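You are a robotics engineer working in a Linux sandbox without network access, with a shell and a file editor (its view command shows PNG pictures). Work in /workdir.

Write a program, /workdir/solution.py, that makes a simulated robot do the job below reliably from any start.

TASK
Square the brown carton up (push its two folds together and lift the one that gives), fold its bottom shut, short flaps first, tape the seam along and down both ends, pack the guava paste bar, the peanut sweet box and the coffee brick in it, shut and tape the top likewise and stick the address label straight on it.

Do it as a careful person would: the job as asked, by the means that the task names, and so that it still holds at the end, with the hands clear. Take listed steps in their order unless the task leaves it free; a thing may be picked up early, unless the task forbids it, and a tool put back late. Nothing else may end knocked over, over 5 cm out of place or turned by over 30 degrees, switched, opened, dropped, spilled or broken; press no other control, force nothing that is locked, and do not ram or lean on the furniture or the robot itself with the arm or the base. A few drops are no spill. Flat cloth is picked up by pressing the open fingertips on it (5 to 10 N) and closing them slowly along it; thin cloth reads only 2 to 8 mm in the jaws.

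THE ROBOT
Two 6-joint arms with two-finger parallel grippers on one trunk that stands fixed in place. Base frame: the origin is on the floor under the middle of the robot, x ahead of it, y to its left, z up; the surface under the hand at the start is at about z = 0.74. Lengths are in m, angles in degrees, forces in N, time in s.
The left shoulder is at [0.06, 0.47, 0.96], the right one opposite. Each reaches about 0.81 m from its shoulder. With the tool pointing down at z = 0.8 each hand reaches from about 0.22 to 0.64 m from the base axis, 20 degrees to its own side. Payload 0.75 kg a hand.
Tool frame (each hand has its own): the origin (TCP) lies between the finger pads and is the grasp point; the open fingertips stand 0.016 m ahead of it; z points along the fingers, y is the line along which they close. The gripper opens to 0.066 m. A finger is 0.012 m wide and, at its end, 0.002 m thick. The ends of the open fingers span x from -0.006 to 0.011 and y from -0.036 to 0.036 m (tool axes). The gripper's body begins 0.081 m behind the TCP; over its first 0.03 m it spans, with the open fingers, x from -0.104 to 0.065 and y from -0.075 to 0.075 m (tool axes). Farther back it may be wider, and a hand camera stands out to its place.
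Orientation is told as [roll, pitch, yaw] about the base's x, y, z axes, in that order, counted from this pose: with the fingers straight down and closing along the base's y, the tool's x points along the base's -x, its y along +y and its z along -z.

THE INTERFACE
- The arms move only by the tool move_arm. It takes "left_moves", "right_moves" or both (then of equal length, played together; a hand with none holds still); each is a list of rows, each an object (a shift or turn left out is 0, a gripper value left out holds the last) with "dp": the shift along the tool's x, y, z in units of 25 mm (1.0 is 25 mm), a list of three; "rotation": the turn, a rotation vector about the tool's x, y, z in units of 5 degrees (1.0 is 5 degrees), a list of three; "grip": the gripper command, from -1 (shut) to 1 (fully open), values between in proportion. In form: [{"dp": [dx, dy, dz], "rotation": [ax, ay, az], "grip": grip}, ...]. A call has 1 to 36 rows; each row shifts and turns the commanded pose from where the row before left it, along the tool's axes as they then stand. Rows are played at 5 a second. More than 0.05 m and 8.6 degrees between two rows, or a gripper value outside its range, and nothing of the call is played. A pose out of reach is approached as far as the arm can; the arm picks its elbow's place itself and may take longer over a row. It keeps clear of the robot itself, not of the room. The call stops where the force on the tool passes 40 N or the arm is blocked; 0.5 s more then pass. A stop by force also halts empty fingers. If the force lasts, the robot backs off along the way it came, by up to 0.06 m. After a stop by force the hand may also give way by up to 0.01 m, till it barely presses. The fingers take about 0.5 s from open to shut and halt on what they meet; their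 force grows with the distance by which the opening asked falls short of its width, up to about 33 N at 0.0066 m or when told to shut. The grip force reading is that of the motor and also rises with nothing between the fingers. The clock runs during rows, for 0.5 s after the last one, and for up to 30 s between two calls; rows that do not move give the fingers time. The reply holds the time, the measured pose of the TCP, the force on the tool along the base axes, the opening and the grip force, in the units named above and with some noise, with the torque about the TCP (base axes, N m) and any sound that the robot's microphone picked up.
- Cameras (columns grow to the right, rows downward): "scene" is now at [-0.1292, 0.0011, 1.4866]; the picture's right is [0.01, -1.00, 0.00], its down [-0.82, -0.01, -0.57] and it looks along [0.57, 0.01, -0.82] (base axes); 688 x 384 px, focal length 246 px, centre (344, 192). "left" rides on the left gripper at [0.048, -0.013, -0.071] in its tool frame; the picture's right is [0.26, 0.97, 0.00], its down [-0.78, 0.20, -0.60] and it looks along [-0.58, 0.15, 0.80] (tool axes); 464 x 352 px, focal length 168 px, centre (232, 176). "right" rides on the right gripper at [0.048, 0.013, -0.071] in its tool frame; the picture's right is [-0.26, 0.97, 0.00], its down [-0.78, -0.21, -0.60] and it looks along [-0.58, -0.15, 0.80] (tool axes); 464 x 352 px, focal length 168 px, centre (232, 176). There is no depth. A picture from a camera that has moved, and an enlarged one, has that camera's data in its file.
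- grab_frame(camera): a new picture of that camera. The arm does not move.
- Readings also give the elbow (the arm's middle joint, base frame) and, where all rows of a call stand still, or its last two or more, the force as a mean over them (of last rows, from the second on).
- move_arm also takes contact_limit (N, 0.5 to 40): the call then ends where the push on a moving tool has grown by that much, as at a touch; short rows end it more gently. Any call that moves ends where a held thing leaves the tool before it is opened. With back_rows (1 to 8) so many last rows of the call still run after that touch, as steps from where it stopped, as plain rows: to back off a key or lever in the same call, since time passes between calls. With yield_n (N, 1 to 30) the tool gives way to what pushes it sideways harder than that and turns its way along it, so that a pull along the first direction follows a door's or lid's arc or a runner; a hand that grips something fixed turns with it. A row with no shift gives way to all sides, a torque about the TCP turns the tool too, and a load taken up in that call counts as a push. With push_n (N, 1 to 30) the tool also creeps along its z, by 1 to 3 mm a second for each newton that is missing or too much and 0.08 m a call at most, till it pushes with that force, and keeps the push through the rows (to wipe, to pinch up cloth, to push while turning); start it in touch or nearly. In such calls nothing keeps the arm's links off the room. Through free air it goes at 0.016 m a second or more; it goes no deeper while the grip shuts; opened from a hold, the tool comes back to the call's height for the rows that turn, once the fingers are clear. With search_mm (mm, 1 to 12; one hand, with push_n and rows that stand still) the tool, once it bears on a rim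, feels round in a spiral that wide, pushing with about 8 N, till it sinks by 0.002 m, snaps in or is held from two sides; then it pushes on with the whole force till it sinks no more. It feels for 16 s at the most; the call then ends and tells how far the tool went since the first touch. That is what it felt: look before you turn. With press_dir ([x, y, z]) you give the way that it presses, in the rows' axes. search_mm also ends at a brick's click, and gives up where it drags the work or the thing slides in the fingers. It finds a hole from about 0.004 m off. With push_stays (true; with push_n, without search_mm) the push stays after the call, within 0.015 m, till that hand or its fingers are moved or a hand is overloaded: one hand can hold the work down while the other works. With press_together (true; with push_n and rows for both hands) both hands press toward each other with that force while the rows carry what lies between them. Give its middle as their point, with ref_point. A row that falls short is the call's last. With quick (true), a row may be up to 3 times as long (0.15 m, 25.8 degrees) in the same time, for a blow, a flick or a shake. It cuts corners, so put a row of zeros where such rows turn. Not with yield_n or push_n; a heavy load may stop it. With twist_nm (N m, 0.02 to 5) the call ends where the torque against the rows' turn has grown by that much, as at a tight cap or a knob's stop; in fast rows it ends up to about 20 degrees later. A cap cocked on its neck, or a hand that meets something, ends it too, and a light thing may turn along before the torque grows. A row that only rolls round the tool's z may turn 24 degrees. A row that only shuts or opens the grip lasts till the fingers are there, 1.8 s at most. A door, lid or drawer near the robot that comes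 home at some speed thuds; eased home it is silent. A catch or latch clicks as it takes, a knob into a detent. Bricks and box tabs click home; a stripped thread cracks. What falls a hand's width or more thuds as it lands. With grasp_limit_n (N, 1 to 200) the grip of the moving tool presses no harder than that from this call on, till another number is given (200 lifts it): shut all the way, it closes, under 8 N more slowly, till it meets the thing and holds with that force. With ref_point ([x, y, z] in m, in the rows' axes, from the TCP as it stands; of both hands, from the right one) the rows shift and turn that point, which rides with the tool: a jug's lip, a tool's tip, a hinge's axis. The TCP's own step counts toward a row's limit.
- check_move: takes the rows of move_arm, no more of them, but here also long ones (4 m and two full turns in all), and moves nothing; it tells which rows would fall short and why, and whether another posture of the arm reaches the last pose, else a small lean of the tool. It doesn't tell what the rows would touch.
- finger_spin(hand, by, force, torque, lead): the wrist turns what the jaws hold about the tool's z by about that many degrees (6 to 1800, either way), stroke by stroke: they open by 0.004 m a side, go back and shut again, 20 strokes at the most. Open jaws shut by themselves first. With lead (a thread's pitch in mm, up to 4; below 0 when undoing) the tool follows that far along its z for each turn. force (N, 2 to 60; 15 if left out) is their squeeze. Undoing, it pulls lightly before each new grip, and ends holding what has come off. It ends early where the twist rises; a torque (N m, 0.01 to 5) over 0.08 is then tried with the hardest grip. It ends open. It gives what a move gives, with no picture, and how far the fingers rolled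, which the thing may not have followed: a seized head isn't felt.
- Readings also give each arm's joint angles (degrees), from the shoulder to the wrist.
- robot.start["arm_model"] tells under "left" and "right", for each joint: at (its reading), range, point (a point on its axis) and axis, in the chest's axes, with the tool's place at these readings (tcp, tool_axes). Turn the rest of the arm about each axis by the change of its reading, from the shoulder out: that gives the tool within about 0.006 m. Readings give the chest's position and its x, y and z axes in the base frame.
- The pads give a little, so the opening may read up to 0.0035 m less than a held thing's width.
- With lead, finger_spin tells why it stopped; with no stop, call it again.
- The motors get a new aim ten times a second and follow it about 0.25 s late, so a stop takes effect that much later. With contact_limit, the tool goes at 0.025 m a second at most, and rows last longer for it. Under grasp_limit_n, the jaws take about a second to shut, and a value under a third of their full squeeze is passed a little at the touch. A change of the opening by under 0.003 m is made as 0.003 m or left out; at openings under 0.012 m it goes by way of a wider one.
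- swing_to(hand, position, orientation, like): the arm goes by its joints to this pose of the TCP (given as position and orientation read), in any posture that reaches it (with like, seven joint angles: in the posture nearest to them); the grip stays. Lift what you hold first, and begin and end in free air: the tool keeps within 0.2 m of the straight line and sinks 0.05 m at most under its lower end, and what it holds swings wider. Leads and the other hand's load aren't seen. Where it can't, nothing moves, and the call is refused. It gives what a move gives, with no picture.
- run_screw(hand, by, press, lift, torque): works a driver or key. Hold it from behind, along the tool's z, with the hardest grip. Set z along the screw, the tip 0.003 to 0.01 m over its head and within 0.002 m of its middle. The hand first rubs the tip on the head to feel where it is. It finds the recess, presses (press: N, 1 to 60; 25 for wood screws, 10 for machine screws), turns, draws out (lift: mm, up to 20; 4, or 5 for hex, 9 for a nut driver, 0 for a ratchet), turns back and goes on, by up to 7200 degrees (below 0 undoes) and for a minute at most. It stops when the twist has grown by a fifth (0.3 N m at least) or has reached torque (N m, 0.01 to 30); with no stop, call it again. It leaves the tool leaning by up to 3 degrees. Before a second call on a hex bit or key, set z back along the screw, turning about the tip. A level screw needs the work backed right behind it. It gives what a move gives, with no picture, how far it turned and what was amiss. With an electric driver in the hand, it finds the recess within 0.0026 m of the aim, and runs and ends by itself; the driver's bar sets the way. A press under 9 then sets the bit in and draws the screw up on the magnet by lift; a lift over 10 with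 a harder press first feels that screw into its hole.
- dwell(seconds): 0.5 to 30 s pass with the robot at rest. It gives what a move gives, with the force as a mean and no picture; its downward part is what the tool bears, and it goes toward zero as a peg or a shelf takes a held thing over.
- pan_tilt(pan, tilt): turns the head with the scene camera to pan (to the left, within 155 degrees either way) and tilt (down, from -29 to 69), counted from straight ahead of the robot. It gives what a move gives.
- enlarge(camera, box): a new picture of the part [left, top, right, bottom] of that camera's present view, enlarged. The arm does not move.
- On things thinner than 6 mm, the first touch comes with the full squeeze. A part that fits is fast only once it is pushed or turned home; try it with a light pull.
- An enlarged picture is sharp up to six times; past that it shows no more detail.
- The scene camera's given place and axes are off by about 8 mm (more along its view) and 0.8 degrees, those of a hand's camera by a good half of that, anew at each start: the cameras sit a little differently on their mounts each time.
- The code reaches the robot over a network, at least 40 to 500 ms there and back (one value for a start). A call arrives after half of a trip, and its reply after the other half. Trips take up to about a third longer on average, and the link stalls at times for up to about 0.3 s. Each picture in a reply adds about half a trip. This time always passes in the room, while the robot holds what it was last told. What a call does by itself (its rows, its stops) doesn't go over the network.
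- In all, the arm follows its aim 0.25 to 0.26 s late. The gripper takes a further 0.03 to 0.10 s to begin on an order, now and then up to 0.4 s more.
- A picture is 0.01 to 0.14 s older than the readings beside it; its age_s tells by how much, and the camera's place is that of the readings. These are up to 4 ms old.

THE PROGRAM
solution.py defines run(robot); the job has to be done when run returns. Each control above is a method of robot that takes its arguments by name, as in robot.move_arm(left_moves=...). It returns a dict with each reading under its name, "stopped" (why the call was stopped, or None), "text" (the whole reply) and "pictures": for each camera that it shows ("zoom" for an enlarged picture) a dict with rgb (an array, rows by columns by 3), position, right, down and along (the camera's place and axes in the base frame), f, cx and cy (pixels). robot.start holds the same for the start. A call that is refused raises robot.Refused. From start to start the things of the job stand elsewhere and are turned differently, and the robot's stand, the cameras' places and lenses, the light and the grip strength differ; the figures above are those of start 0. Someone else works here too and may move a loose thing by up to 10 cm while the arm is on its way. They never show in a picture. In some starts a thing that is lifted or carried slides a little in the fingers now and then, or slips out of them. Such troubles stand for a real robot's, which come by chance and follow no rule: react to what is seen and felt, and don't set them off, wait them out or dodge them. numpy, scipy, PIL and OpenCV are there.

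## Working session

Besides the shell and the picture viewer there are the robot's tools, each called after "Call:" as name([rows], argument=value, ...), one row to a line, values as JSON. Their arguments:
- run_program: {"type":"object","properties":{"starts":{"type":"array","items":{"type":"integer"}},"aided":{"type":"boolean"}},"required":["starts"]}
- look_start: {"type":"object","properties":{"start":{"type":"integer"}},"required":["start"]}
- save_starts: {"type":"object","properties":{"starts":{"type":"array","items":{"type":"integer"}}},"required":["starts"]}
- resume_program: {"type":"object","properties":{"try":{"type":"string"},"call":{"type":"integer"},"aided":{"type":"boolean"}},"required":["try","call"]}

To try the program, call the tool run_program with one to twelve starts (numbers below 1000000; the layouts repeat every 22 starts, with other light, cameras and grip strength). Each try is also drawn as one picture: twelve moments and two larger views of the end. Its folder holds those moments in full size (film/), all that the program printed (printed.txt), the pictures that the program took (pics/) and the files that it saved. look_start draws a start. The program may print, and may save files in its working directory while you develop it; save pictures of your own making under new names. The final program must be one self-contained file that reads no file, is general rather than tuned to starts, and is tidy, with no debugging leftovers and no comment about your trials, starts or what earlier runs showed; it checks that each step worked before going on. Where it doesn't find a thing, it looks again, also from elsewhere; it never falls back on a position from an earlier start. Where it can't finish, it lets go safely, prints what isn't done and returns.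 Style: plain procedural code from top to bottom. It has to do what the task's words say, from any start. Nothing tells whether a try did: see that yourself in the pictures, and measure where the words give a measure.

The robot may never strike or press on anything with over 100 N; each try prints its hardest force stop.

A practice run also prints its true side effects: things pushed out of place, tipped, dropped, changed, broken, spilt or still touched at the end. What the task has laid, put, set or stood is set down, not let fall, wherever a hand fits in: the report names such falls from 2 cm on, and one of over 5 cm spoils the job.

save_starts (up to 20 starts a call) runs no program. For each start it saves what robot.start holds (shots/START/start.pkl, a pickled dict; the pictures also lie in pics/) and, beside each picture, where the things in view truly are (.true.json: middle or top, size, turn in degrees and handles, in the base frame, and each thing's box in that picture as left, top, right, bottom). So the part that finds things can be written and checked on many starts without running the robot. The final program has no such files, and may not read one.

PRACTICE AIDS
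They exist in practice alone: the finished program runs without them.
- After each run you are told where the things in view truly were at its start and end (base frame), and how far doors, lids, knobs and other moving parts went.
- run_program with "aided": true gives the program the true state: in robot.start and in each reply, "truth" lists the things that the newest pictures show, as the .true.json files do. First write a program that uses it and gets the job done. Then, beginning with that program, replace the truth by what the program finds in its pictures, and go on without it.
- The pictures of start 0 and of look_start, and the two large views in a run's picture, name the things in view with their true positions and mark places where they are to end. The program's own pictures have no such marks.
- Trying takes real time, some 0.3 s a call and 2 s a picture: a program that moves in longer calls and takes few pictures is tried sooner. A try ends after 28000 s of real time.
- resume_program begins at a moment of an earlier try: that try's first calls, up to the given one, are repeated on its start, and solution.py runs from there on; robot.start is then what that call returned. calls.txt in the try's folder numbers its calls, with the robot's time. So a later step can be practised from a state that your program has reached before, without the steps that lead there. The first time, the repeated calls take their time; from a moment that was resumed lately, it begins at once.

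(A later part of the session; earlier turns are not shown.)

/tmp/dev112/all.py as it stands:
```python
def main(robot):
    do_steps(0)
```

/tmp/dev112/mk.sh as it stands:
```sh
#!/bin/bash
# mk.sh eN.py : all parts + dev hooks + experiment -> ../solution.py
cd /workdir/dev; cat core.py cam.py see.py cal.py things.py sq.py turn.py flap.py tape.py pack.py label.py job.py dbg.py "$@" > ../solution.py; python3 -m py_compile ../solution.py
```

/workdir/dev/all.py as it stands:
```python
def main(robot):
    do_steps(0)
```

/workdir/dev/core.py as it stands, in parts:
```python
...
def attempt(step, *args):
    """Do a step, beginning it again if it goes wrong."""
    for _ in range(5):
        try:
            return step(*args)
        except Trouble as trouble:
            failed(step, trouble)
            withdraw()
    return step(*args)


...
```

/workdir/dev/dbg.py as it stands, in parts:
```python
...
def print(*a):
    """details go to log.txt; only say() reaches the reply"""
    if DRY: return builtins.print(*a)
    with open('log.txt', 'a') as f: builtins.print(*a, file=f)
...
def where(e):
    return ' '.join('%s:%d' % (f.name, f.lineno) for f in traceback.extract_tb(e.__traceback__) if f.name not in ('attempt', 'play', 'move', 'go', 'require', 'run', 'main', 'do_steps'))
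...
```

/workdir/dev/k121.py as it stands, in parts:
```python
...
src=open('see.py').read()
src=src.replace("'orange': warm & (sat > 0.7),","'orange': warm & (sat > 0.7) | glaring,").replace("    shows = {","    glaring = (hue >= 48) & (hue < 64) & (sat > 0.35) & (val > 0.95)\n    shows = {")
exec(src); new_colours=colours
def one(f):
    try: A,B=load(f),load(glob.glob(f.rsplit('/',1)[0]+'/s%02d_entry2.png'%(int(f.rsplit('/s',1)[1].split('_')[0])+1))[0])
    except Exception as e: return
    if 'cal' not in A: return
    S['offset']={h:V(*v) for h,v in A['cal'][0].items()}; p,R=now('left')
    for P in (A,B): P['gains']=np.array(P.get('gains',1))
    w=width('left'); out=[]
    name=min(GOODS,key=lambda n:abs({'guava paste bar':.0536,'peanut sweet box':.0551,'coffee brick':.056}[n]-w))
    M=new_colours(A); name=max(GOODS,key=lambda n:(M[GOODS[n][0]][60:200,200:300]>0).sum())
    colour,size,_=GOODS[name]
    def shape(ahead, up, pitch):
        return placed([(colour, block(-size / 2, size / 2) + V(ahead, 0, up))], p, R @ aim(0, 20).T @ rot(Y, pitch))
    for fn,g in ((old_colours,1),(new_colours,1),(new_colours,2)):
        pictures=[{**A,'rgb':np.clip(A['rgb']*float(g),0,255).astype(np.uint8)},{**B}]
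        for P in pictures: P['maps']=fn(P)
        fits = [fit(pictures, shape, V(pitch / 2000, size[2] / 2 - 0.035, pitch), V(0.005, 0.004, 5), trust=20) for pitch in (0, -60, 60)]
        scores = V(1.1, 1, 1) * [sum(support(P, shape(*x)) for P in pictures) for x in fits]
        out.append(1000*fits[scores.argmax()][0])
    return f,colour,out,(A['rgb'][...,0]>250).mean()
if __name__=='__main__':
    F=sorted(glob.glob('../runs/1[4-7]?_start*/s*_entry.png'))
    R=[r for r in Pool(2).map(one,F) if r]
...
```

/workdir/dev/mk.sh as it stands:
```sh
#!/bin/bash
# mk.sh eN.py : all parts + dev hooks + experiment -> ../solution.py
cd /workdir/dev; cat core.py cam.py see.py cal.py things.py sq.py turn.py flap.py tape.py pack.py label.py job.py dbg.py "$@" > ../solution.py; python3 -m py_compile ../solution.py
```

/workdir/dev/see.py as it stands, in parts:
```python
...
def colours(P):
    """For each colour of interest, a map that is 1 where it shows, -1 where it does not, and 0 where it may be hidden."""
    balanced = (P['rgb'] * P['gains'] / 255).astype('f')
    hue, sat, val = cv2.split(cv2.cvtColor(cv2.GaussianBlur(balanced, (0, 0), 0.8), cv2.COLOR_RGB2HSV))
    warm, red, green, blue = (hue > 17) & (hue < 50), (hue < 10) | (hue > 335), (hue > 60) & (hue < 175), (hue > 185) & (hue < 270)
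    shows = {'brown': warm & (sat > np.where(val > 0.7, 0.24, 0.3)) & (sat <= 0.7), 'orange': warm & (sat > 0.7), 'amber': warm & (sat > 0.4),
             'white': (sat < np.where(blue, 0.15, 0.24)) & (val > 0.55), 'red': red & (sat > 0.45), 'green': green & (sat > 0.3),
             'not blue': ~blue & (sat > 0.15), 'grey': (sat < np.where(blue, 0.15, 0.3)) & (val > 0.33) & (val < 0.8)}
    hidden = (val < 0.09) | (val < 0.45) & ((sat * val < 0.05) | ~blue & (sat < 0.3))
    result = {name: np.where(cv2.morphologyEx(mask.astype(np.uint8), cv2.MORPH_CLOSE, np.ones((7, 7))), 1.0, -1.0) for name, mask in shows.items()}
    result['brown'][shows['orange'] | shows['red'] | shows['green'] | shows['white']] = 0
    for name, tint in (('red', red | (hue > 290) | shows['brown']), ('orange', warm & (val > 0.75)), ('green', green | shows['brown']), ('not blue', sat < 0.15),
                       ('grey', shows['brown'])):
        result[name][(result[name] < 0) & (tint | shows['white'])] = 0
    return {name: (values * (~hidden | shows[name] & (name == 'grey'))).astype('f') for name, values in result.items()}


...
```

```bash
cd /workdir/dev; grep -h -A1 "TROUBLE.*held thing left" ../runs/1[3-7]?_start*/log.txt /dev/null -H | cut -c1-230 | sed 's#../runs/##' | head -70; sed -n 360,368p ../runs/178_start8009/calls.txt | cut -c1-300;  sed -n 474,480p ../runs/178_start8009/calls.txt | cut -c1-300
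```

```text
137_start45/log.txt:TROUBLE #243 331s a move was cut short (stopped in row 6 (right hand): the held thing left the tool) | tape:1336 take_gun:1203
137_start45/log.txt-at 331s |l 388 528 1099 lag -2,-0,-1 F-1,-1,-0 |r 457 -342 854 lag 0,0,0 F-0,1,0  
--
145_start1004/log.txt:TROUBLE #418 742s a move was cut short (stopped in row 6 (right hand): the held thing left the tool) | fold_long:1102 start_long:1076 lean:1066
145_start1004/log.txt-at 742s |l 364 92 858 lag 0,0,0 F1,2,6 w11.5 |r 362 -102 860 lag 0,0,0 F0,-0,1 w13.4  
--
145_start1016/log.txt:TROUBLE #337 556s a move was cut short (stopped in row 1 (left hand): the held thing left the tool) | pack:1472 pick:1414 shift:355
145_start1016/log.txt-at 556s |l 442 368 858 lag 0,0,0 F3,-2,1 w22.2 |r 384 -529 1098 lag 2,1,0 F1,0,2  
--
152_start3010/log.txt:TROUBLE #337 581s a move was cut short (stopped in row 4 (left hand): the held thing left the tool) | pack:1490 pick:1431
152_start3010/log.txt-at 581s |l 597 393 855 lag 0,0,0 F4,-1,1 w28.4 |r 384 -528 1098 lag 2,1,0 F0,-1,0  
--
167_start0/log.txt:TROUBLE #290 417s a move was cut short (stopped in row 12 (right hand): the held thing left the tool) | tape:1425 fetch_gun:1292
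167_start0/log.txt-at 417s |l 383 528 1097 lag 3,-0,1 F2,0,1 |r 670 -381 949 lag -1,-1,-15 F3,1,-4 w52.8  
--
171_start8/log.txt:TROUBLE #208 305s a move was cut short (stopped in row 7 (right hand): the held thing left the tool) | tape:1466 fetch_gun:1330
171_start8/log.txt-at 305s |l 382 528 1097 lag 3,-1,1 F1,1,1 |r 348 -219 877 lag -2,-1,-2 F-4,-3,-2 w52.6  
--
171_start8/log.txt:TROUBLE #224 322s a move was cut short (stopped in row 5 (right hand): the held thing left the tool) | tape:1466 fetch_gun:1330
171_start8/log.txt-at 322s |l 383 528 1097 lag 3,-1,1 F0,1,0 |r 331 -198 844 lag -1,-0,-0 F-1,1,-2 w52.6  
--
171_start8/log.txt:TROUBLE #240 338s a move was cut short (stopped in row 6 (right hand): the held thing left the tool) | tape:1466 fetch_gun:1330
171_start8/log.txt-at 338s |l 383 528 1097 lag 3,-1,1 F0,-0,-0 |r 322 -192 848 lag -1,0,-0 F-2,-2,-2 w52.9  
--
177_start8003/log.txt:TROUBLE #351 502s a move was cut short (stopped in row 4 (left hand): the held thing left the tool) | pack:1624 pick:1565
177_start8003/log.txt-at 502s |l 534 374 858 lag 0,0,0 F-2,0,-1 w19.8 |r 384 -528 1098 lag 2,1,0 F0,-1,1  
--
178_start8009/log.txt:TROUBLE #366 550s a move was cut short (stopped in row 4 (left hand): the held thing left the tool) | pack:1624 pick:1565
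178_start8009/log.txt-at 550s |l 623 385 857 lag 0,0,0 F9,-2,1 w31.2 |r 384 -529 1098 lag 2,1,0 F2,0,2  
--
178_start8009/log.txt:TROUBLE #478 684s a move was cut short (stopped in row 4 (left hand): the held thing left the tool) | pack:1624 pick:1565
178_start8009/log.txt-at 684s |l 623 453 856 lag 0,0,0 F4,1,0 w36.4 |r 384 -529 1098 lag 2,1,0 F-0,-1,-0  
360 541.5 s enlarge
361 543.2 s move_arm
362 544.2 s move_arm
363 545.2 s move_arm
364 546.6 s move_arm
365 548.0 s move_arm
366 550.1 s move_arm
367 550.2 s enlarge
368 551.6 s move_arm
474 677.4 s enlarge
475 678.9 s move_arm
476 680.3 s move_arm
477 681.9 s move_arm
478 684.0 s move_arm
479 684.1 s enlarge
480 685.9 s move_arm
```

```bash
cd /workdir/dev; python3 - <<'E'
s=open('k121.py').read()
a=s.index("src=src.replace"); b=s.index("exec(src)")
s=s[:a]+"src=src.replace('(hue > 17) & (hue < 50)','(hue > 17) & (hue < np.where(val > 0.95, 64, 50))')\n"+s[b:]
s=s.replace("(new_colours,2))","(new_colours,2),(new_colours,4))")
open('k121.py','w').write(s)
E
time python3 k121.py
```

```text
red 33 [[-2.17 -1.47  2.53  6.05  7.8 ]
 [-2.17 -1.47  2.53  6.05  7.8 ]
 [-2.43 -1.83  2.8   6.16  7.03]
 [-1.96 -1.47  2.95  7.36  9.76]]
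orange 35 [[-3.69 -2.    4.78 22.83 24.26]
 [-3.69 -2.    4.36 11.36 12.31]
 [-7.37 -2.89  4.05 11.53 12.04]
 [-3.54 -3.34  2.84 11.4  13.78]]
green 32 [[-0.52  0.27  2.89  9.38 11.22]
 [-0.52  0.27  2.89  9.38 11.22]
 [-1.11 -0.48  2.7   8.8  11.08]
 [-0.95 -0.53  4.09  9.95 11.82]]
145_start1004/s14_entry.png orange [10.07 10.07 12.02 13.78] 0.0
152_start1004/s17_entry.png orange [12.15 12.15 11.09 13.06] 0.0
177_start8008/s15_entry.png orange [10.8  10.8  12.04  8.24] 0.01
177_start8032/s19_entry.png orange [12.31 12.31 11.32 10.68] 0.0
178_start8009/s22_entry.png orange [24.26 -1.15 -1.85 -2.13] 0.31
178_start8009/s27_entry.png orange [24.02 -0.18 -1.94 -1.75] 0.3
178_start8009/s35_entry.png orange [22.32 -1.5  -3.54 -3.54] 0.32
178_start8010/s15_entry.png orange [11.02 11.02 10.49  4.09] 0.0
178_start8044/s19_entry.png green [11.22 11.22 11.08 11.82] 0.03
real	0m57.860s
user	1m46.580s
sys	0m3.033s
```

```bash
cd /workdir/dev; python3 - <<'E'
s=open('see.py').read()
old="""    warm, red, green, blue = (hue > 17) & (hue < 50), (hue < 10) | (hue > 335), (hue > 60) & (hue < 175), (hue > 185) & (hue < 270)
"""
new="""    warm = (hue > 17) & (hue < np.where(val > 0.95, 64, 50))  # glare turns these hues yellow
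    red, green, blue = (hue < 10) | (hue > 335), (hue > 60) & (hue < 175), (hue > 185) & (hue < 270)
"""
assert old in s; open('see.py','w').write(s.replace(old,new))
E
cat > k122.py <<'E'
import glob,cv2,numpy as np,collections,json
d=collections.defaultdict(list)
for f in glob.glob('../runs/17[78]_start*/s*.png'):
    im=cv2.imread(f); k=f.rsplit('/',1)[1][4:-4]
    d[k].append(((im[...,2]>250).mean(),f[8:]))
for k,v in sorted(d.items()):
    v.sort(reverse=True); print(k,len(v),[(round(a,2),b) for a,b in v[:3]])
E
python3 k122.py; grep -h "inside" ../runs/17[78]_start*/log.txt | awk '{printf "%.2f ", $2}'; echo; cat tape.py label.py job.py
```

```text
anchored 16 [(np.float64(0.03), '177_start8013/s37_anchored.png'), (np.float64(0.03), '177_start6011/s33_anchored.png'), (np.float64(0.01), '177_start8001/s38_anchored.png')]
caged 17 [(np.float64(0.03), '177_start8013/s08_caged.png'), (np.float64(0.02), '178_start8009/s08_caged.png'), (np.float64(0.01), '177_start6011/s08_caged.png')]
down 16 [(np.float64(0.05), '177_start8013/s36_down.png'), (np.float64(0.05), '177_start6011/s32_down.png'), (np.float64(0.03), '177_start8001/s37_down.png')]
entry 52 [(np.float64(0.35), '178_start8009/s11_entry.png'), (np.float64(0.32), '178_start8009/s35_entry.png'), (np.float64(0.31), '178_start8009/s22_entry.png')]
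entry2 52 [(np.float64(0.05), '177_start8013/s16_entry2.png'), (np.float64(0.04), '177_start8013/s25_entry2.png'), (np.float64(0.04), '177_start8013/s20_entry2.png')]
far 33 [(np.float64(0.02), '178_start8044/s07_far.png'), (np.float64(0.01), '178_start8009/s07_far.png'), (np.float64(0.0), '177_start8003/s09_far.png')]
fit 68 [(np.float64(0.19), '178_start8009/s04_fit.png'), (np.float64(0.08), '178_start8044/s04_fit.png'), (np.float64(0.06), '177_start8013/s29_fit.png')]
flipped 17 [(np.float64(0.02), '178_start8009/s09_flipped.png'), (np.float64(0.01), '177_start8013/s09_flipped.png'), (np.float64(0.0), '177_start6011/s09_flipped.png')]
inside 57 [(np.float64(0.16), '178_start8009/s30_inside.png'), (np.float64(0.16), '178_start8009/s25_inside.png'), (np.float64(0.16), '178_start8009/s33_inside.png')]
label 32 [(np.float64(0.07), '177_start8013/s39_label.png'), (np.float64(0.07), '177_start8013/s40_label.png'), (np.float64(0.07), '177_start6011/s36_label.png')]
off 16 [(np.float64(0.05), '177_start8013/s38_off.png'), (np.float64(0.04), '177_start6011/s34_off.png'), (np.float64(0.02), '177_start8001/s39_off.png')]
over 16 [(np.float64(0.04), '177_start8013/s35_over.png'), (np.float64(0.01), '177_start6011/s31_over.png'), (np.float64(0.0), '178_start8010/s31_over.png')]
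peeled 16 [(np.float64(0.02), '177_start8013/s33_peeled.png'), (np.float64(0.01), '177_start6011/s29_peeled.png'), (np.float64(0.0), '178_start8015/s30_peeled.png')]
pinch 16 [(np.float64(0.09), '177_start8013/s32_pinch.png'), (np.float64(0.09), '177_start6011/s28_pinch.png'), (np.float64(0.04), '178_start8055/s29_pinch.png')]
poor_brown1 6 [(np.float64(0.01), '177_start8009/s08_poor_brown1.png'), (np.float64(0.01), '177_start8009/s05_poor_brown1.png'), (np.float64(0.01), '177_start8009/s03_poor_brown1.png')]
poor_brown5 2 [(np.float64(0.01), '177_start8009/s11_poor_brown5.png'), (np.float64(0.01), '177_start8009/s12_poor_brown5.png')]
poor_green1 9 [(np.float64(0.0), '178_start8038/s02_poor_green1.png'), (np.float64(0.0), '178_start8038/s01_poor_green1.png'), (np.float64(0.0), '178_start8038/s21_poor_green1.png')]
poor_notblue1 1 [(np.float64(0.0), '177_start8001/s19_poor_notblue1.png')]
poor_orange1 10 [(np.float64(0.0), '178_start8043/s14_poor_orange1.png'), (np.float64(0.0), '177_start8003/s01_poor_orange1.png'), (np.float64(0.0), '177_start8003/s02_poor_orange1.png')]
poor_red1 2 [(np.float64(0.05), '178_start8055/s12_poor_red1.png'), (np.float64(0.01), '177_start8013/s13_poor_red1.png')]
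poor_white1 16 [(np.float64(0.01), '177_start8013/s34_poor_white1.png'), (np.float64(0.01), '177_start6011/s30_poor_white1.png'), (np.float64(0.0), '177_start8032/s38_poor_white1.png')]
stand 18 [(np.float64(0.01), '177_start8009/s10_stand.png'), (np.float64(0.01), '177_start8013/s02_stand.png'), (np.float64(0.01), '178_start8009/s02_stand.png')]
stays_green1 22 [(np.float64(0.02), '178_start8015/s20_stays_green1.png'), (np.float64(0.01), '177_start8013/s23_stays_green1.png'), (np.float64(0.01), '177_start6011/s19_stays_green1.png')]
stays_notblue1 1 [(np.float64(0.02), '177_start8013/s14_stays_notblue1.png')]
stays_orange1 22 [(np.float64(0.04), '178_start8009/s26_stays_orange1.png'), (np.float64(0.03), '178_start8009/s31_stays_orange1.png'), (np.float64(0.03), '178_start8009/s34_stays_orange1.png')]
stays_red1 17 [(np.float64(0.02), '177_start8008/s10_stays_red1.png'), (np.float64(0.01), '178_start8015/s12_stays_red1.png'), (np.float64(0.01), '177_start8013/s10_stays_red1.png')]
stays_red3 34 [(np.float64(0.0), '178_start8043/s22_stays_red3.png'), (np.float64(0.0), '177_start6005/s23_stays_red3.png'), (np.float64(0.0), '177_start8008/s03_stays_red3.png')]
table 22 [(np.float64(0.01), '177_start8013/s01_table.png'), (np.float64(0.0), '178_start8009/s01_table.png'), (np.float64(0.0), '177_start8009/s01_table.png')]
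taped 33 [(np.float64(0.03), '177_start8013/s06_taped.png'), (np.float64(0.0), '177_start6011/s06_taped.png'), (np.float64(0.0), '178_start8009/s06_taped.png')]
trouble 23 [(np.float64(0.04), '177_start8013/s11_trouble.png'), (np.float64(0.02), '177_start8009/s09_trouble.png'), (np.float64(0.01), '177_start8009/s14_trouble.png')]
0.25 0.25 0.24 0.20 0.28 0.22 0.26 0.18 0.23 0.17 0.02 0.02 0.28 0.25 0.24 0.21 0.21 0.00 0.17 0.35 0.21 0.25 0.22 0.26 0.19 0.03 0.03 0.03 0.03 0.03 0.25 0.23 0.19 0.20 0.23 0.25 0.28 0.28 0.24 0.21 0.28 0.24 0.26 0.25 0.24 0.26 0.26 0.21 0.27 0.23 0.23 0.20 0.30 0.24 0.26 0.26 0.22 


# ---------------------------------------------------------------- taping

ROLLER, HANDLE, BUTT = V(0.1415, -0.0505, 0), V(-0.047, -0.017, -0.006), V(-0.125, -0.017, 0)
CLEAR = V(55, -18, 115, -50, 55, -10)


def gun_hold(slant):
    """The tool's axes in the gun's, with the fingers at that slant to the handle."""
    return rot(Y, -slant) @ DOWN @ rot(Z, 180)


def gun_pose(roller, yaw, lean):
    """The hand's pose that stands the gun on its roller there, with the handle leaning ahead along the seam."""
    x = rot(along(yaw), -lean) @ -Z
    R = np.stack([x, np.cross(-along(yaw), x), -along(yaw)], 1) @ S['gun'][1].T
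    return roller - R @ S['gun'][0], R


def held_gun(*x):
    """The gun's origin and axes in the tool's, when it sits that far from its usual place."""
    G = turned(V(*x[3:])) @ gun_hold(47).T
    return V(*x[:3]) - G @ HANDLE, G


def note_gun(x):
    origin, G = held_gun(*x)
    S['gun'] = origin + G @ ROLLER, G
    bear('right', 4.5, origin + G @ V(0.02, 0, 0), S['gun'][0])


def holds_gun():
    return holds('right', 0.012, 0.035)


def see_gun():
    """See how the gun sits in the hand."""
    def shape(*x):
        origin, G = held_gun(*x)
        return placed(BAND + GUN, p + R @ origin, R @ G)
    p, R = now('right')
    pictures = [picture('right'), close_up(p - 0.05 * Z, 0.55)]
    x = fit(pictures, shape, np.zeros(6), V(0.005, 0.002, 0.005, 2, 4, 2), trust=100); tell('gun', x * ([1000] * 3 + [1] * 3), shares(pictures, shape(*x))); fitted(pictures, shape(*x))
    require(holds_gun() and shares(pictures, shape(*x))[1] > 0.65, 'the tape gun is not in the hand')
    note_gun(x)
    require(np.linalg.norm(x[:3]) < 0.016 and x[4] > -10, 'the tape gun has slid in the fingers')


def gun_grasp(x, z, slant, point=HANDLE):
    """The hand z over its hold on the lying gun, turned with it as far as the wrist allows."""
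    p = V(*x[:2], GUN_LEVEL + z) + rot(Z, x[2]) @ point
    out = heading(p - SHOULDER['right'])
    turn = wrap(x[2] - out)
    return p, rot(Z, out + (min(turn, -12) if turn < 6 else max(turn, 12))) @ gun_hold(slant)


def roller():
    p, R = now('right')
    return p + R @ S['gun'][0]


def take_gun():
    def over(z):
        return gun_grasp(x, z, slant)
    x, roll = find_gun()
    require(not roll, 'the tape gun has fallen over')
    slant = max(range(20, -21, -10), key=lambda a: min(0, *(margin('right', gun_grasp(x, z, a)) for z in (0, 0.17)))); tell('slant', slant)
    swing('right', over(0.14))
    go('right', over(0.045), grip=0.5, hold=1)
    learn('right')
    x = stays(lying_gun, x, 0.6, 'right')
    go('right', over(0), speed=0.06)
    grip('right', -1, grasp_limit_n=200); sh('shut','right')
    if not holds_gun():
        grip('right', 0.6)
        raise Trouble('the tape gun is not between the fingers')
    if 'gun place' not in S or np.linalg.norm((x - S.pop('gun left', x))[:2]) > 0.025:
        S['gun place'] = V(max(x[0], 0.395), *x[1:])
    note_gun(np.zeros(6))
    go('right', over(0.17), speed=0.08)
    for squeeze in (16, 200):  # eased for a moment, the grip lets the gun swing down to its rest against the hand
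        go('right', over(0.17), grip=-1, grasp_limit_n=squeeze, hold=5); sh('eased','right')
    if abs(wrap(x[2] - S['gun place'][2])) > 25:
        go('right', over(0.26), speed=0.08)
        glide({'right': joints('right', gun_grasp(S['gun place'], 0.26, 20))})


def lay_gun():
    """Lift the gun clear of the carton and lay it back, nose first; it pivots in the fingers till it lies flat."""
    def over(z):
        return gun_grasp(S['gun place'], z, 28, ROLLER - S['gun'][1].T @ S['gun'][0])
    p, R = now('right')
    go('right', (p + max(TABLE + INVERTED + 0.05 - roller()[2], 0) * Z, R), speed=0.1, push=0 * Z)
    glide({'right': CLEAR}, pace=0.35)
    glide({'right': joints('right', over(0.2))})
    go('right', over(0.13), speed=0.1)
    learn('right')
    go('right', over(0.015), speed=0.06)
    go('right', over(0.015), push_n=7, press_dir=list(over(0)[1].T @ -Z), hold=10); sh('laid','right')
    bear('right')
    grip('right', 0.6)
    go('right', over(0.04), speed=0.05)
    go('right', over(0.16))


def near_its_place(x, roll, distance, turn):
    return not roll and np.linalg.norm(x[:2] - S['gun place'][:2]) < distance and abs(wrap(x[2] - S['gun place'][2])) < turn


def gun_is_back():
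    x, roll = find_gun()
    if near_its_place(x, roll, 0.03, 20):
        S['gun left'] = x
        return True


def drag_gun(p, azimuth, *way):
    """Press the shut fingertips on the fallen gun, at the point p of its top, and draw it along the way."""
    R = max((aim(a, tilt) for tilt in (35, 48, 60) for a in np.linspace(azimuth, heading(p - SHOULDER['right']), 4)),
            key=lambda R: min(4, margin('right', tip(p, R))))
    down = {'push_n': 9, 'press_dir': list(R.T @ -Z)}
    swing('right', back(tip(p + 0.05 * Z, R), 0.06))
    go('right', tip(p + 0.015 * Z, R), grip=-1, speed=0.06, hold=1)
    learn('right')
    go('right', tip(p + 0.015 * Z, R), hold=15, **down); sh('ongun','right'); snap('ongun')
    go('right', [tip(V(x, y, p[2] + 0.015), R) for x, y in way], speed=0.05, hold=2, **down); sh('dragged','right'); snap('dragged')
    withdraw()


def clear_gun():
    """Bring the fallen gun near its place, with room round its handle. Returns how it then lies."""
    def room(point):
        return np.linalg.norm(np.maximum(np.abs((point - m) @ rot(Z, yaw))[:2] - (0.0885, 0.1235), 0))
    goal = V(0.48, S['gun place'][1], 0)
    for _ in range(4):
        (m, yaw), (x, roll) = find_carton(), find_gun()
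        p, R = gun_rest(*x, roll)
        body, handle = p + R @ V(0.025, 0, 0) + (0.055 if roll % 180 else 0.028) * Z, p + R @ V(-0.1, -0.017, 0) + 0.012 * Z
        astray = np.linalg.norm((p - goal)[:2] * (1, 1.5)) > 0.11; say('fetch', x, roll, round(room(body), 3), round(room(handle), 3), round(room(p + R @ BUTT), 3))
        if near_its_place(x, roll, 0.08, 40) or not astray and room(p + R @ BUTT) > 0.1:
            return x, roll
        if astray and room(body) > min(room(handle), 0.06):
            drag_gun(body, np.clip(heading(body - goal), -10, 90), (body[0], goal[1]), goal[:2])
        else:
            corner = (handle[0], goal[1] + 0.02) if astray else (goal[0] - 0.07, goal[1] + 0.05)
            drag_gun(handle, np.clip(heading(m - handle) % 360, 60, 100), corner, (goal[0] - 0.14, goal[1] - 0.02))
    raise Trouble('the tape gun cannot be got at')


def fetch_gun():
    """Raise the fallen gun by the end of its handle till it hangs, and lay it down by its place, right way up."""
    def over(z, tilt, skew):
        p, R = gun_rest(*x, roll)
        p = np.maximum(p + R @ BUTT, (-1, -1, TABLE + 0.02))
        return p + z * Z, aim(x[2] + 180 * (roll in (90, 180)) + skew, tilt)
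    def lowering(ahead, z, tilt, lean=0):
        return V(0.295 + ahead, S['gun place'][1] + BUTT[1], GUN_LEVEL + z), rot(X, lean) @ aim(0, tilt)
    withdraw()
    x, roll = clear_gun()
    if near_its_place(x, roll, 0.08, 40):
        return
    hold = max([(tilt, skew) for skew in (0, -12, 12) for tilt in (0, -10, 10, -20, 20)],
               key=lambda a: min(1, *(margin('right', over(z, *a)) for z in (0, 0.12)))); say('hold', hold, over(0, *hold)[0], joints('right', over(0, *hold)).round())
    swing('right', over(0.12, *hold))
    go('right', over(0.045, *hold), grip=0.8, hold=1)
    learn('right')
    x = stays(lambda *y: lying_gun(*y, roll), x, 0.6, 'right')
    go('right', over(0, *hold), speed=0.06)
    grip('right', -1, grasp_limit_n=200); sh('gripped','right'); snap('gripped')
    try:
        require(holds_gun(), 'the tape gun is not between the fingers')
        bear('right', 4.5)
        p, R = over(0.32, 0, hold[1])
        out = (p - SHOULDER['right']) * (1, 1, 0)
        go('right', [over(0.12, *hold), (p - max(np.linalg.norm(out) - 0.45, 0) * unit(out), R)], speed=0.08); sh('hanging','right'); snap('hanging')
        glide({'right': joints('right', lowering(0.2, 0.32, 0))}, pace=0.5)
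        go('right', lowering(0.24, 0.3, 55), turn=25); sh('tilted','right'); snap('tilted')
        require(holds_gun(), 'the tape gun has slipped out of the fingers')
        go('right', [lowering(*w) for w in ((0.14, 0.25, 45), (0.06, 0.18, 30), (0.015, 0.09, 12), (0, 0.012, 0))], speed=0.05)
        if roll % 180:  # it comes down on its edge, and has to be leant over toward its plate
            go('right', lowering(0, 0.015, 0, 42), turn=20); sh('down','right'); snap('down')
        else:
            go('right', lowering(0, 0.012, 0), push_n=4, hold=6); sh('down','right'); snap('down')
    except Trouble:
        if holds_gun():
            shift('right', (GUN_LEVEL - S['goal']['right'][0][2]) * Z, contact_limit=15)
        raise
    finally:
        bear('right')
        grip('right', 0.6)
    withdraw()
    require(near_its_place(*find_gun(), 0.2, 40), 'the tape gun does not lie right way up')


def hold_seam(m, yaw):
    """Press both long flaps shut with the left hand's fingers astride the seam."""
    def fingers(z):
        return poke(m + 0.07 * along(yaw + 90) + (S['rim'] + z) * Z, yaw - 90, 48)
    swing('left', fingers(0.14), V(0, 0, 0, -90, 0, 90))
    go('left', fingers(0.075), grip=1)
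    arrive('left')
    carton_stays()
    go('left', fingers(0.018), speed=0.05, push=-12 * Z)
    go('left', fingers(0.008), speed=0.02, grip=0.3, push=-16 * Z)
    press('left', 20); sh('held','left',a=True)


def find_seam():
    """The middle and turn of the shut carton, put right by the dark line between its flaps where that shows."""
    def darkness(x):
        line = m + x[0] * along(yaw) + (S['rim'] + 0.002) * Z + np.outer(np.linspace(-0.115, 0.03, 50), along(yaw + x[1] + 90))
        left, middle, right = sample(P, light, V(*[line + d * along(yaw) for d in (-0.003, 0, 0.003)]))
        return np.clip(np.minimum(left, right) - middle, 0, 0.4).mean()
    x = confirm(carton(S['rim'], 90, 90, 90), S['carton'], 0.8, trust=40)
    require(x is not None, 'the carton has shifted')
    m, yaw = V(*x[:2], TABLE), x[2]
    P = close_up(m + S['rim'] * Z, 0.4)
    light = np.log(grey(P).astype('f') + 10)
    best = max(((n, turn) for n in np.arange(-0.012, 0.012, 0.0005) for turn in np.arange(-4, 4, 0.4)), key=darkness); tell('seam', V(*best), darkness(best))
    return (m + best[0] * along(yaw), yaw + best[1]) if darkness(best) > 0.15 else (m, yaw)


def run_tape():
    """Roll a strip up the far wall, along the seam and down the near wall, and cut it there."""
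    def at(e, z, lean, n=0.007):
        return gun_pose(m + e * along(yaw + 90) + n * along(yaw) + (rim + 0.002 + z) * Z, yaw, lean)
    def roll(way, push, speed=0.025, **options):
        """Returns whether tape was heard to come off the roll."""
        go('right', [at(*w) for w in way], speed=speed, push=push, **options); rolled(way[-1], m, yaw, rim, S['r'].get('heard'))
        return 'rip' in S['r'].get('heard', '')
    def roll_on(*places):
        for e in places:
            down = list(at(e, 0, 0)[1].T @ -Z)
            any(roll([(e, 0.012, 0)], 2 * t - 12 * Z, 0.035, push_n=newtons, press_dir=down, hold=1) for newtons in (10, 12, 14))
            require(abs(roller()[2] - TABLE - rim - 0.014) < 0.014, 'the roller is not on the carton')
    def make_height():
        S['cmd']['right'] = S['cmd']['right'][0] - lag('right') * Z, S['cmd']['right'][1]
    def droop():
        """How far the roller has sunk by prying the jaws apart."""
        return 8 * (width('right') - shut)
    def anchor(z):
        return poke(m + 0.058 * along(yaw) - 0.02 * t + (rim + z) * Z, -100, 50)
    carton_stays()
    (m, yaw), rim = carton_place(), S['rim']
    go('right', [at(-0.18, 0.19 - rim, 10, -0.19), at(-0.18, 0.125 - rim, 3, -0.19)], speed=0.12, turn=25)
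    learn('right')
    hold_seam(m, yaw)
    m, yaw = find_seam()
    t, end, shut = along(yaw + 90), 0.1355, width('right')
    see_gun(); rolled((-0.18,0.125-rim,3), m, yaw, rim)
    go('right', [at(-0.18, 0.125 - rim, 3, -0.1), at(-0.17, -0.04, 9, 0), at(-0.155, -0.06, 9, 0)], speed=0.08)
    arrive('right')
    stuck = False
    for z in (-0.053, -0.031, -0.008):
        stuck |= any(roll([(-end + 0.01, z, 9, -0.001)], newtons * t + 2 * Z, hold=2) for newtons in (5, 7))
        make_height()
    require(stuck, 'the tape does not stick to the far end')
    roll([(-end + 0.002, 0.01, 9), (-end + 0.006, 0.02, 9)], 0 * t)
    make_height()
    roll([(-end + 0.01, 0.025, 9), (-0.095, 0.024, 0)], 0 * t)
    roll_on(-0.092, -0.074, -0.056, -0.038, -0.02)
    S.update(short=90, near=90, far=90)
    p, R = S['goal']['left']
    go('left', [(p + 0.05 * Z, R), (p + V(0, 0.16, 0.08), R)], push=0 * Z)
    swing('left', back(anchor(0.05), 0.08))
    roll_on(0, 0.02, 0.04, 0.06)
    go('left', anchor(0.03), grip=0.4)
    learn('left')
    go('left', anchor(0.004), speed=0.04, push=-10 * Z)
    press('left', 20)
    roll_on(0.078, 0.096)
    last = 0.114 + lag('right') @ t
    roll_on(last)
    roll([(last, 0.036, 0)], 1 * t, 0.03)
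    roll([(0.138, 0.034, 40), (0.157, 0.022, 56, 0.01), (0.157, -0.01, 56, 0.01)], 1 * t, 0.04)
    make_height()
    roll([(0.152, -0.02, 56, 0.01)], 0 * t)
    for z, pushes in ((-0.02, (2, 4, 6.5)), (-0.053, (4, 6.5))):
        any(roll([(end - 0.005, z + droop(), 56, 0.01)], -newtons * t, hold=1) for newtons in pushes)
    z = -0.053 + droop()
    for lean in (46, 38, 32):
        roll([(end - 0.007, z, lean)], -5 * t, turn=12)
    roll([(end + 0.012, -0.045, 45), (end + 0.015, 0.0, 52), (0.13, 0.035, 55)], 0 * t, 0.05)


def taped():
    """Whether there is tape all along the seam and down both ends; the right hand's camera looks at the far one."""
    def shows(P, *places):
        """Whether the tape's redder colour shows at these places, against the bare card to both sides."""
        light = np.log(cv2.GaussianBlur(P['rgb'].astype('f'), (0, 0), 2) + 2.5)
        lines = V(*[[top + e * t + n * along(yaw) - depth * Z for e, depth in places] for n in (-0.045, 0, 0.045)])
        left, middle, right = sample(P, light[..., 0] - light[..., 1], lines); tell('tape', middle - np.maximum(left, right)); keep('taped' if len(places) > 2 else 'far', P, m=m, yaw=yaw, rim=S['rim'])
        return np.all(middle - np.maximum(left, right) > 0.06)
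    m, yaw = find_carton()
    t, top, end = along(yaw + 90), m + (S['rim'] + 0.002) * Z, 0.1235
    if not shows(close_up(top - 0.03 * Z, 0.55), *[(e, 0) for e in np.linspace(-0.097, 0.11, 12)], (end, 0.012), (end, 0.03)):
        return False
    p, R = top - 0.225 * t - 0.11 * along(yaw) + (0.084 - 0.3 * S['rim']) * Z, aim(45, 20, -90)
    swing('right', (p + 0.07 * Z, R), V(0, 0, 0, 0, 60, -100))
    go('right', (p, R), grip=1)
    picture('right')
    P = close_up(top - end * t - 0.04 * Z, 0.3, 'right')
    withdraw()
    return shows(P, (-end, 0.01), (-end, 0.03))


def tape():
    if holds_gun():
        lay_gun()
    if 'gun place' in S and 'gun left' not in S:
        fetch_gun()
    carry(TAPING)
    done = S['near'] == 90 and taped()
    if not done or not gun_is_back():
        take_gun()
        try:
            if not done:
                run_tape()
        finally:
            if holds_gun():
                lay_gun()
        withdraw()
        require(gun_is_back(), 'the tape gun is not back in its place')
        require(taped(), 'the tape is not all along the seam and down both ends')


# ---------------------------------------------------------------- the label

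PEELING, LAYING = V(0, 0, 0, -90, 0, 90), V(0, 0, 0, 50, 0, 90)


def label_pose(c, yaw, skew, e, z, slant):
    """The right hand's fingertips, e from the near end of a label at c and z over it, when the label slants down from them."""
    point = c + (e - 0.057) * along(yaw) - 0.012 * along(yaw + 90) + z * Z
    return tip(point, rot(Z, yaw) @ rot(Y, slant) @ rot(Z, skew) @ frame(X, Z))


def label_place():
    """The middle and turn that the label is to have: on the carton's right flap, along the seam."""
    m, yaw = carton_place()
    return m - 0.042 * along(yaw) + (UPRIGHT + 0.002) * Z, yaw - 90


def peel_label():
    """Pinch the label's free end and peel it off its feeder."""
    def spare(skew):
        poses = [label_pose(c, x[2], skew, *w) for w in ((-0.03, 0.04, 18), (0.013, 0.006, 18), (0.033, 0.1, 28), (0.033, 0.17, 25))]
        return min(min(margin('right', pose, PEELING), abs(joints('right', pose, PEELING)[4]) - 10) for pose in poses) - 0.2 * abs(skew - 50)
    def at(*w):
        return label_pose(c, x[2], skew, *w)
    x = find('label', flat_on(LABEL, FEEDER), range(-60, 61, 15), -1, 0.5)
    c = V(*x[:2], FEEDER)
    skew = max(range(25, 76, 5), key=spare); tell('skew', skew, spare(skew))
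    swing('right', back(at(0, 0.03, 18), 0.06), PEELING)
    go('right', back(at(0.013, 0.006, 18), 0.05), grip=0.1, speed=0.05)
    arrive('right')
    stays(flat_on(LABEL, FEEDER), x, 0.5)
    go('right', at(0.013, 0.006, 18), speed=0.04, hold=1)
    grip('right', -1, grasp_limit_n=200); sh('shut','right'); snap('pinch',c,0.35)
    S['taken']['right'], S['skew'] = (S['goal']['right'], S['q']['right']), skew
    go('right', [at(*w) for w in ((0.015, 0.02, 22), (0.022, 0.04, 27), (0.033, 0.065, 28), (0.033, 0.1, 28))], speed=0.04)
    go('right', at(0.033, 0.17, 25), speed=0.08); snap('peeled',c+0.1*Z,0.4)
    if confirm(flat_on(LABEL, FEEDER), x, 0.5) is not None:
        del S['taken']['right']
        raise Trouble('the label is still on its feeder')


def label_on_carton():
    """The middle and turn of the label that lies on the carton."""
    find_carton()
    c, yaw = label_place()
    x = confirm(flat_on(LABEL, c[2]), V(*c[:2], yaw), 0.5); x is None or tell('label', (x - V(*c[:2], yaw)) * (1000, 1000, 1)); snap('label',c,0.4)
    require(x is not None and np.linalg.norm(x[:2] - c[:2]) < 0.04, 'the label is not on the carton')
    require(abs(x[2] - yaw) < 10, 'the label does not lie straight')
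    return V(*x[:2], c[2]), x[2]


def lay_label():
    """Set the label's far end on the carton, lower the rest after it, and hold it down while the gluey fingers let go."""
    def at(*w):
        return label_pose(c, yaw, S['skew'], *w)
    def anchor(z):
        return poke(c + 0.02 * along(yaw) + z * Z, yaw - 80, 50)
    if 'right' not in S['taken']:
        carry(LABELLING)
        peel_label()
    find_carton()
    c, yaw = label_place()
    glide({'right': joints('right', at(0.03, 0.13, 25), LAYING)})
    go('right', at(0.03, 0.09, 25), speed=0.05)
    arrive('right'); snap('over',c+0.05*Z,0.4)
    carton_stays()
    for a, slant in ((48, 30), (42, 30), (36, 28), (28, 26), (20, 24), (12, 22), (6, 22)):
        go('right', at(0.114 - 0.1 * np.cos(np.radians(a)), 0.1 * np.sin(np.radians(a)), slant), speed=0.03, hold=1)
    swing('left', back(anchor(0.06), 0.1)); snap('down',c,0.4)
    go('left', anchor(0.03), grip=0)
    learn('left')
    go('left', anchor(0.004), speed=0.04, push=-5 * Z)
    press('left', 8); sh('anchored',*HANDS); snap('anchored',c,0.4)
    grip('right', -0.4)
    del S['taken']['right']
    go('right', back(S['goal']['right'], 0.04), speed=0.02); sh('off',*HANDS); snap('off',c,0.4)
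    shift('right', 0.13 * Z)
    go('left', anchor(0.04), speed=0.05, push=0 * Z)
    withdraw()


def press_label():
    """Dab the label down from end to end."""
    def fingers(e, z):
        return poke(c + e * along(yaw) + z * Z, yaw, 12)
    c, yaw = label_on_carton()
    swing('right', fingers(0.048, 0.1))
    go('right', fingers(0.048, 0.02), grip=0.3)
    arrive('right')
    for e in np.linspace(0.048, -0.048, 8):
        go('right', fingers(e, 0.014), speed=0.05)
        go('right', fingers(e, 0), speed=0.04, push=-7 * Z, hold=2); e>0.04 and sh('dab','right')
        go('right', fingers(e, 0.016), push=0 * Z)
    withdraw()
    label_on_carton()


# ---------------------------------------------------------------- the job

def shutting(end):
    return [('folding the %s short flaps' % end, fold_short), ('folding the %s long flaps' % end, fold_long), ('taping the ' + end, tape)]


STEPS = [('calibrating', calibrate), ('squaring the carton up', square), ('standing it on end', stand),
         *shutting('bottom'), ('turning the carton over', flip),
         *[('packing the ' + name, pack, name, side) for name, side in zip(GOODS, (-1, 1, 0))],
         *shutting('top'), ('laying the label on', lay_label), ('pressing the label down', press_label)]


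def let_go():
    """Put back whatever the hands still hold, and take them out of the way."""
    for needed, action, *args in ((holds_ware(), put_back, 'left'), ('right' in S['taken'], put_back, 'right'),
                                  (holds_gun(), lay_gun), (True, withdraw)):
        if needed:
            with suppress(Trouble, S['robot'].Refused):
                action(*args)


def run(robot):
    begin(robot)
    for k, (_, step, *args) in enumerate(STEPS):
        try:
            attempt(step, *args)
        except (Trouble, robot.Refused) as trouble:
            let_go()
            print('Stopped, because %s. Not done: %s.' % (trouble, ', '.join(name for name, *_ in STEPS[k:])))
            return
    print('The carton is packed, taped and labelled.')
```

```bash
cd /workdir/dev; sed -i 's/    for _ in range(5):\n        try:/X/' core.py; python3 - <<'E'
s=open('core.py').read()
old="    for _ in range(5):\n        try:\n            return step(*args)"
assert old in s; open('core.py','w').write(s.replace(old,old.replace('range(5)','range(7)')))
import glob,cv2,numpy as np
R=[]
for k in range(8001,8061):
    r=[k]
    for c in ('left','right','scene'):
        f=glob.glob(f'../shots/{k}/pics/*{c}.png')[0]; im=cv2.imread(f); r+=[round((im.max(2)>250).mean(),2),int(im.mean())]
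    R.append(r)
ran={8001, 8003, 8008,8009,8010, 8013, 8015, 8032, 8033, 8035, 8038, 8043, 8044, 8055, 8058}
for r in sorted(R,key=lambda r:-r[1]-r[3])[:12]: print(r,r[0] in ran)
print()
for r in sorted(R,key=lambda r:r[2]+r[4])[:8]: print(r,r[0] in ran)
E
./mk.sh all.py
```

```text
[8009, np.float64(0.3), 122, np.float64(0.08), 123, np.float64(0.02), 135] True
[8025, np.float64(0.05), 122, np.float64(0.06), 116, np.float64(0.0), 120] False
[8017, np.float64(0.02), 99, np.float64(0.08), 125, np.float64(0.01), 102] False
[8026, np.float64(0.03), 114, np.float64(0.07), 104, np.float64(0.01), 101] False
[8044, np.float64(0.03), 97, np.float64(0.07), 111, np.float64(0.01), 94] True
[8005, np.float64(0.01), 104, np.float64(0.07), 116, np.float64(0.01), 113] False
[8015, np.float64(0.04), 107, np.float64(0.04), 119, np.float64(0.01), 119] True
[8024, np.float64(0.02), 109, np.float64(0.06), 122, np.float64(0.02), 122] False
[8041, np.float64(0.01), 108, np.float64(0.07), 123, np.float64(0.02), 115] False
[8020, np.float64(0.0), 107, np.float64(0.07), 122, np.float64(0.03), 100] False
[8031, np.float64(0.01), 118, np.float64(0.06), 121, np.float64(0.02), 119] False
[8056, np.float64(0.01), 100, np.float64(0.05), 101, np.float64(0.03), 94] False

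[8001, np.float64(0.0), 42, np.float64(0.02), 101, np.float64(0.01), 103] True
[8033, np.float64(0.0), 70, np.float64(0.0), 79, np.float64(0.01), 81] True
[8027, np.float64(0.0), 83, np.float64(0.0), 67, np.float64(0.01), 94] False
[8032, np.float64(0.0), 91, np.float64(0.0), 59, np.float64(0.02), 112] True
[8040, np.float64(0.0), 66, np.float64(0.0), 86, np.float64(0.01), 97] False
[8010, np.float64(0.0), 62, np.float64(0.01), 94, np.float64(0.01), 93] True
[8018, np.float64(0.0), 68, np.float64(0.0), 88, np.float64(0.02), 94] False
[8058, np.float64(0.01), 83, np.float64(0.0), 75, np.float64(0.0), 94] True
```

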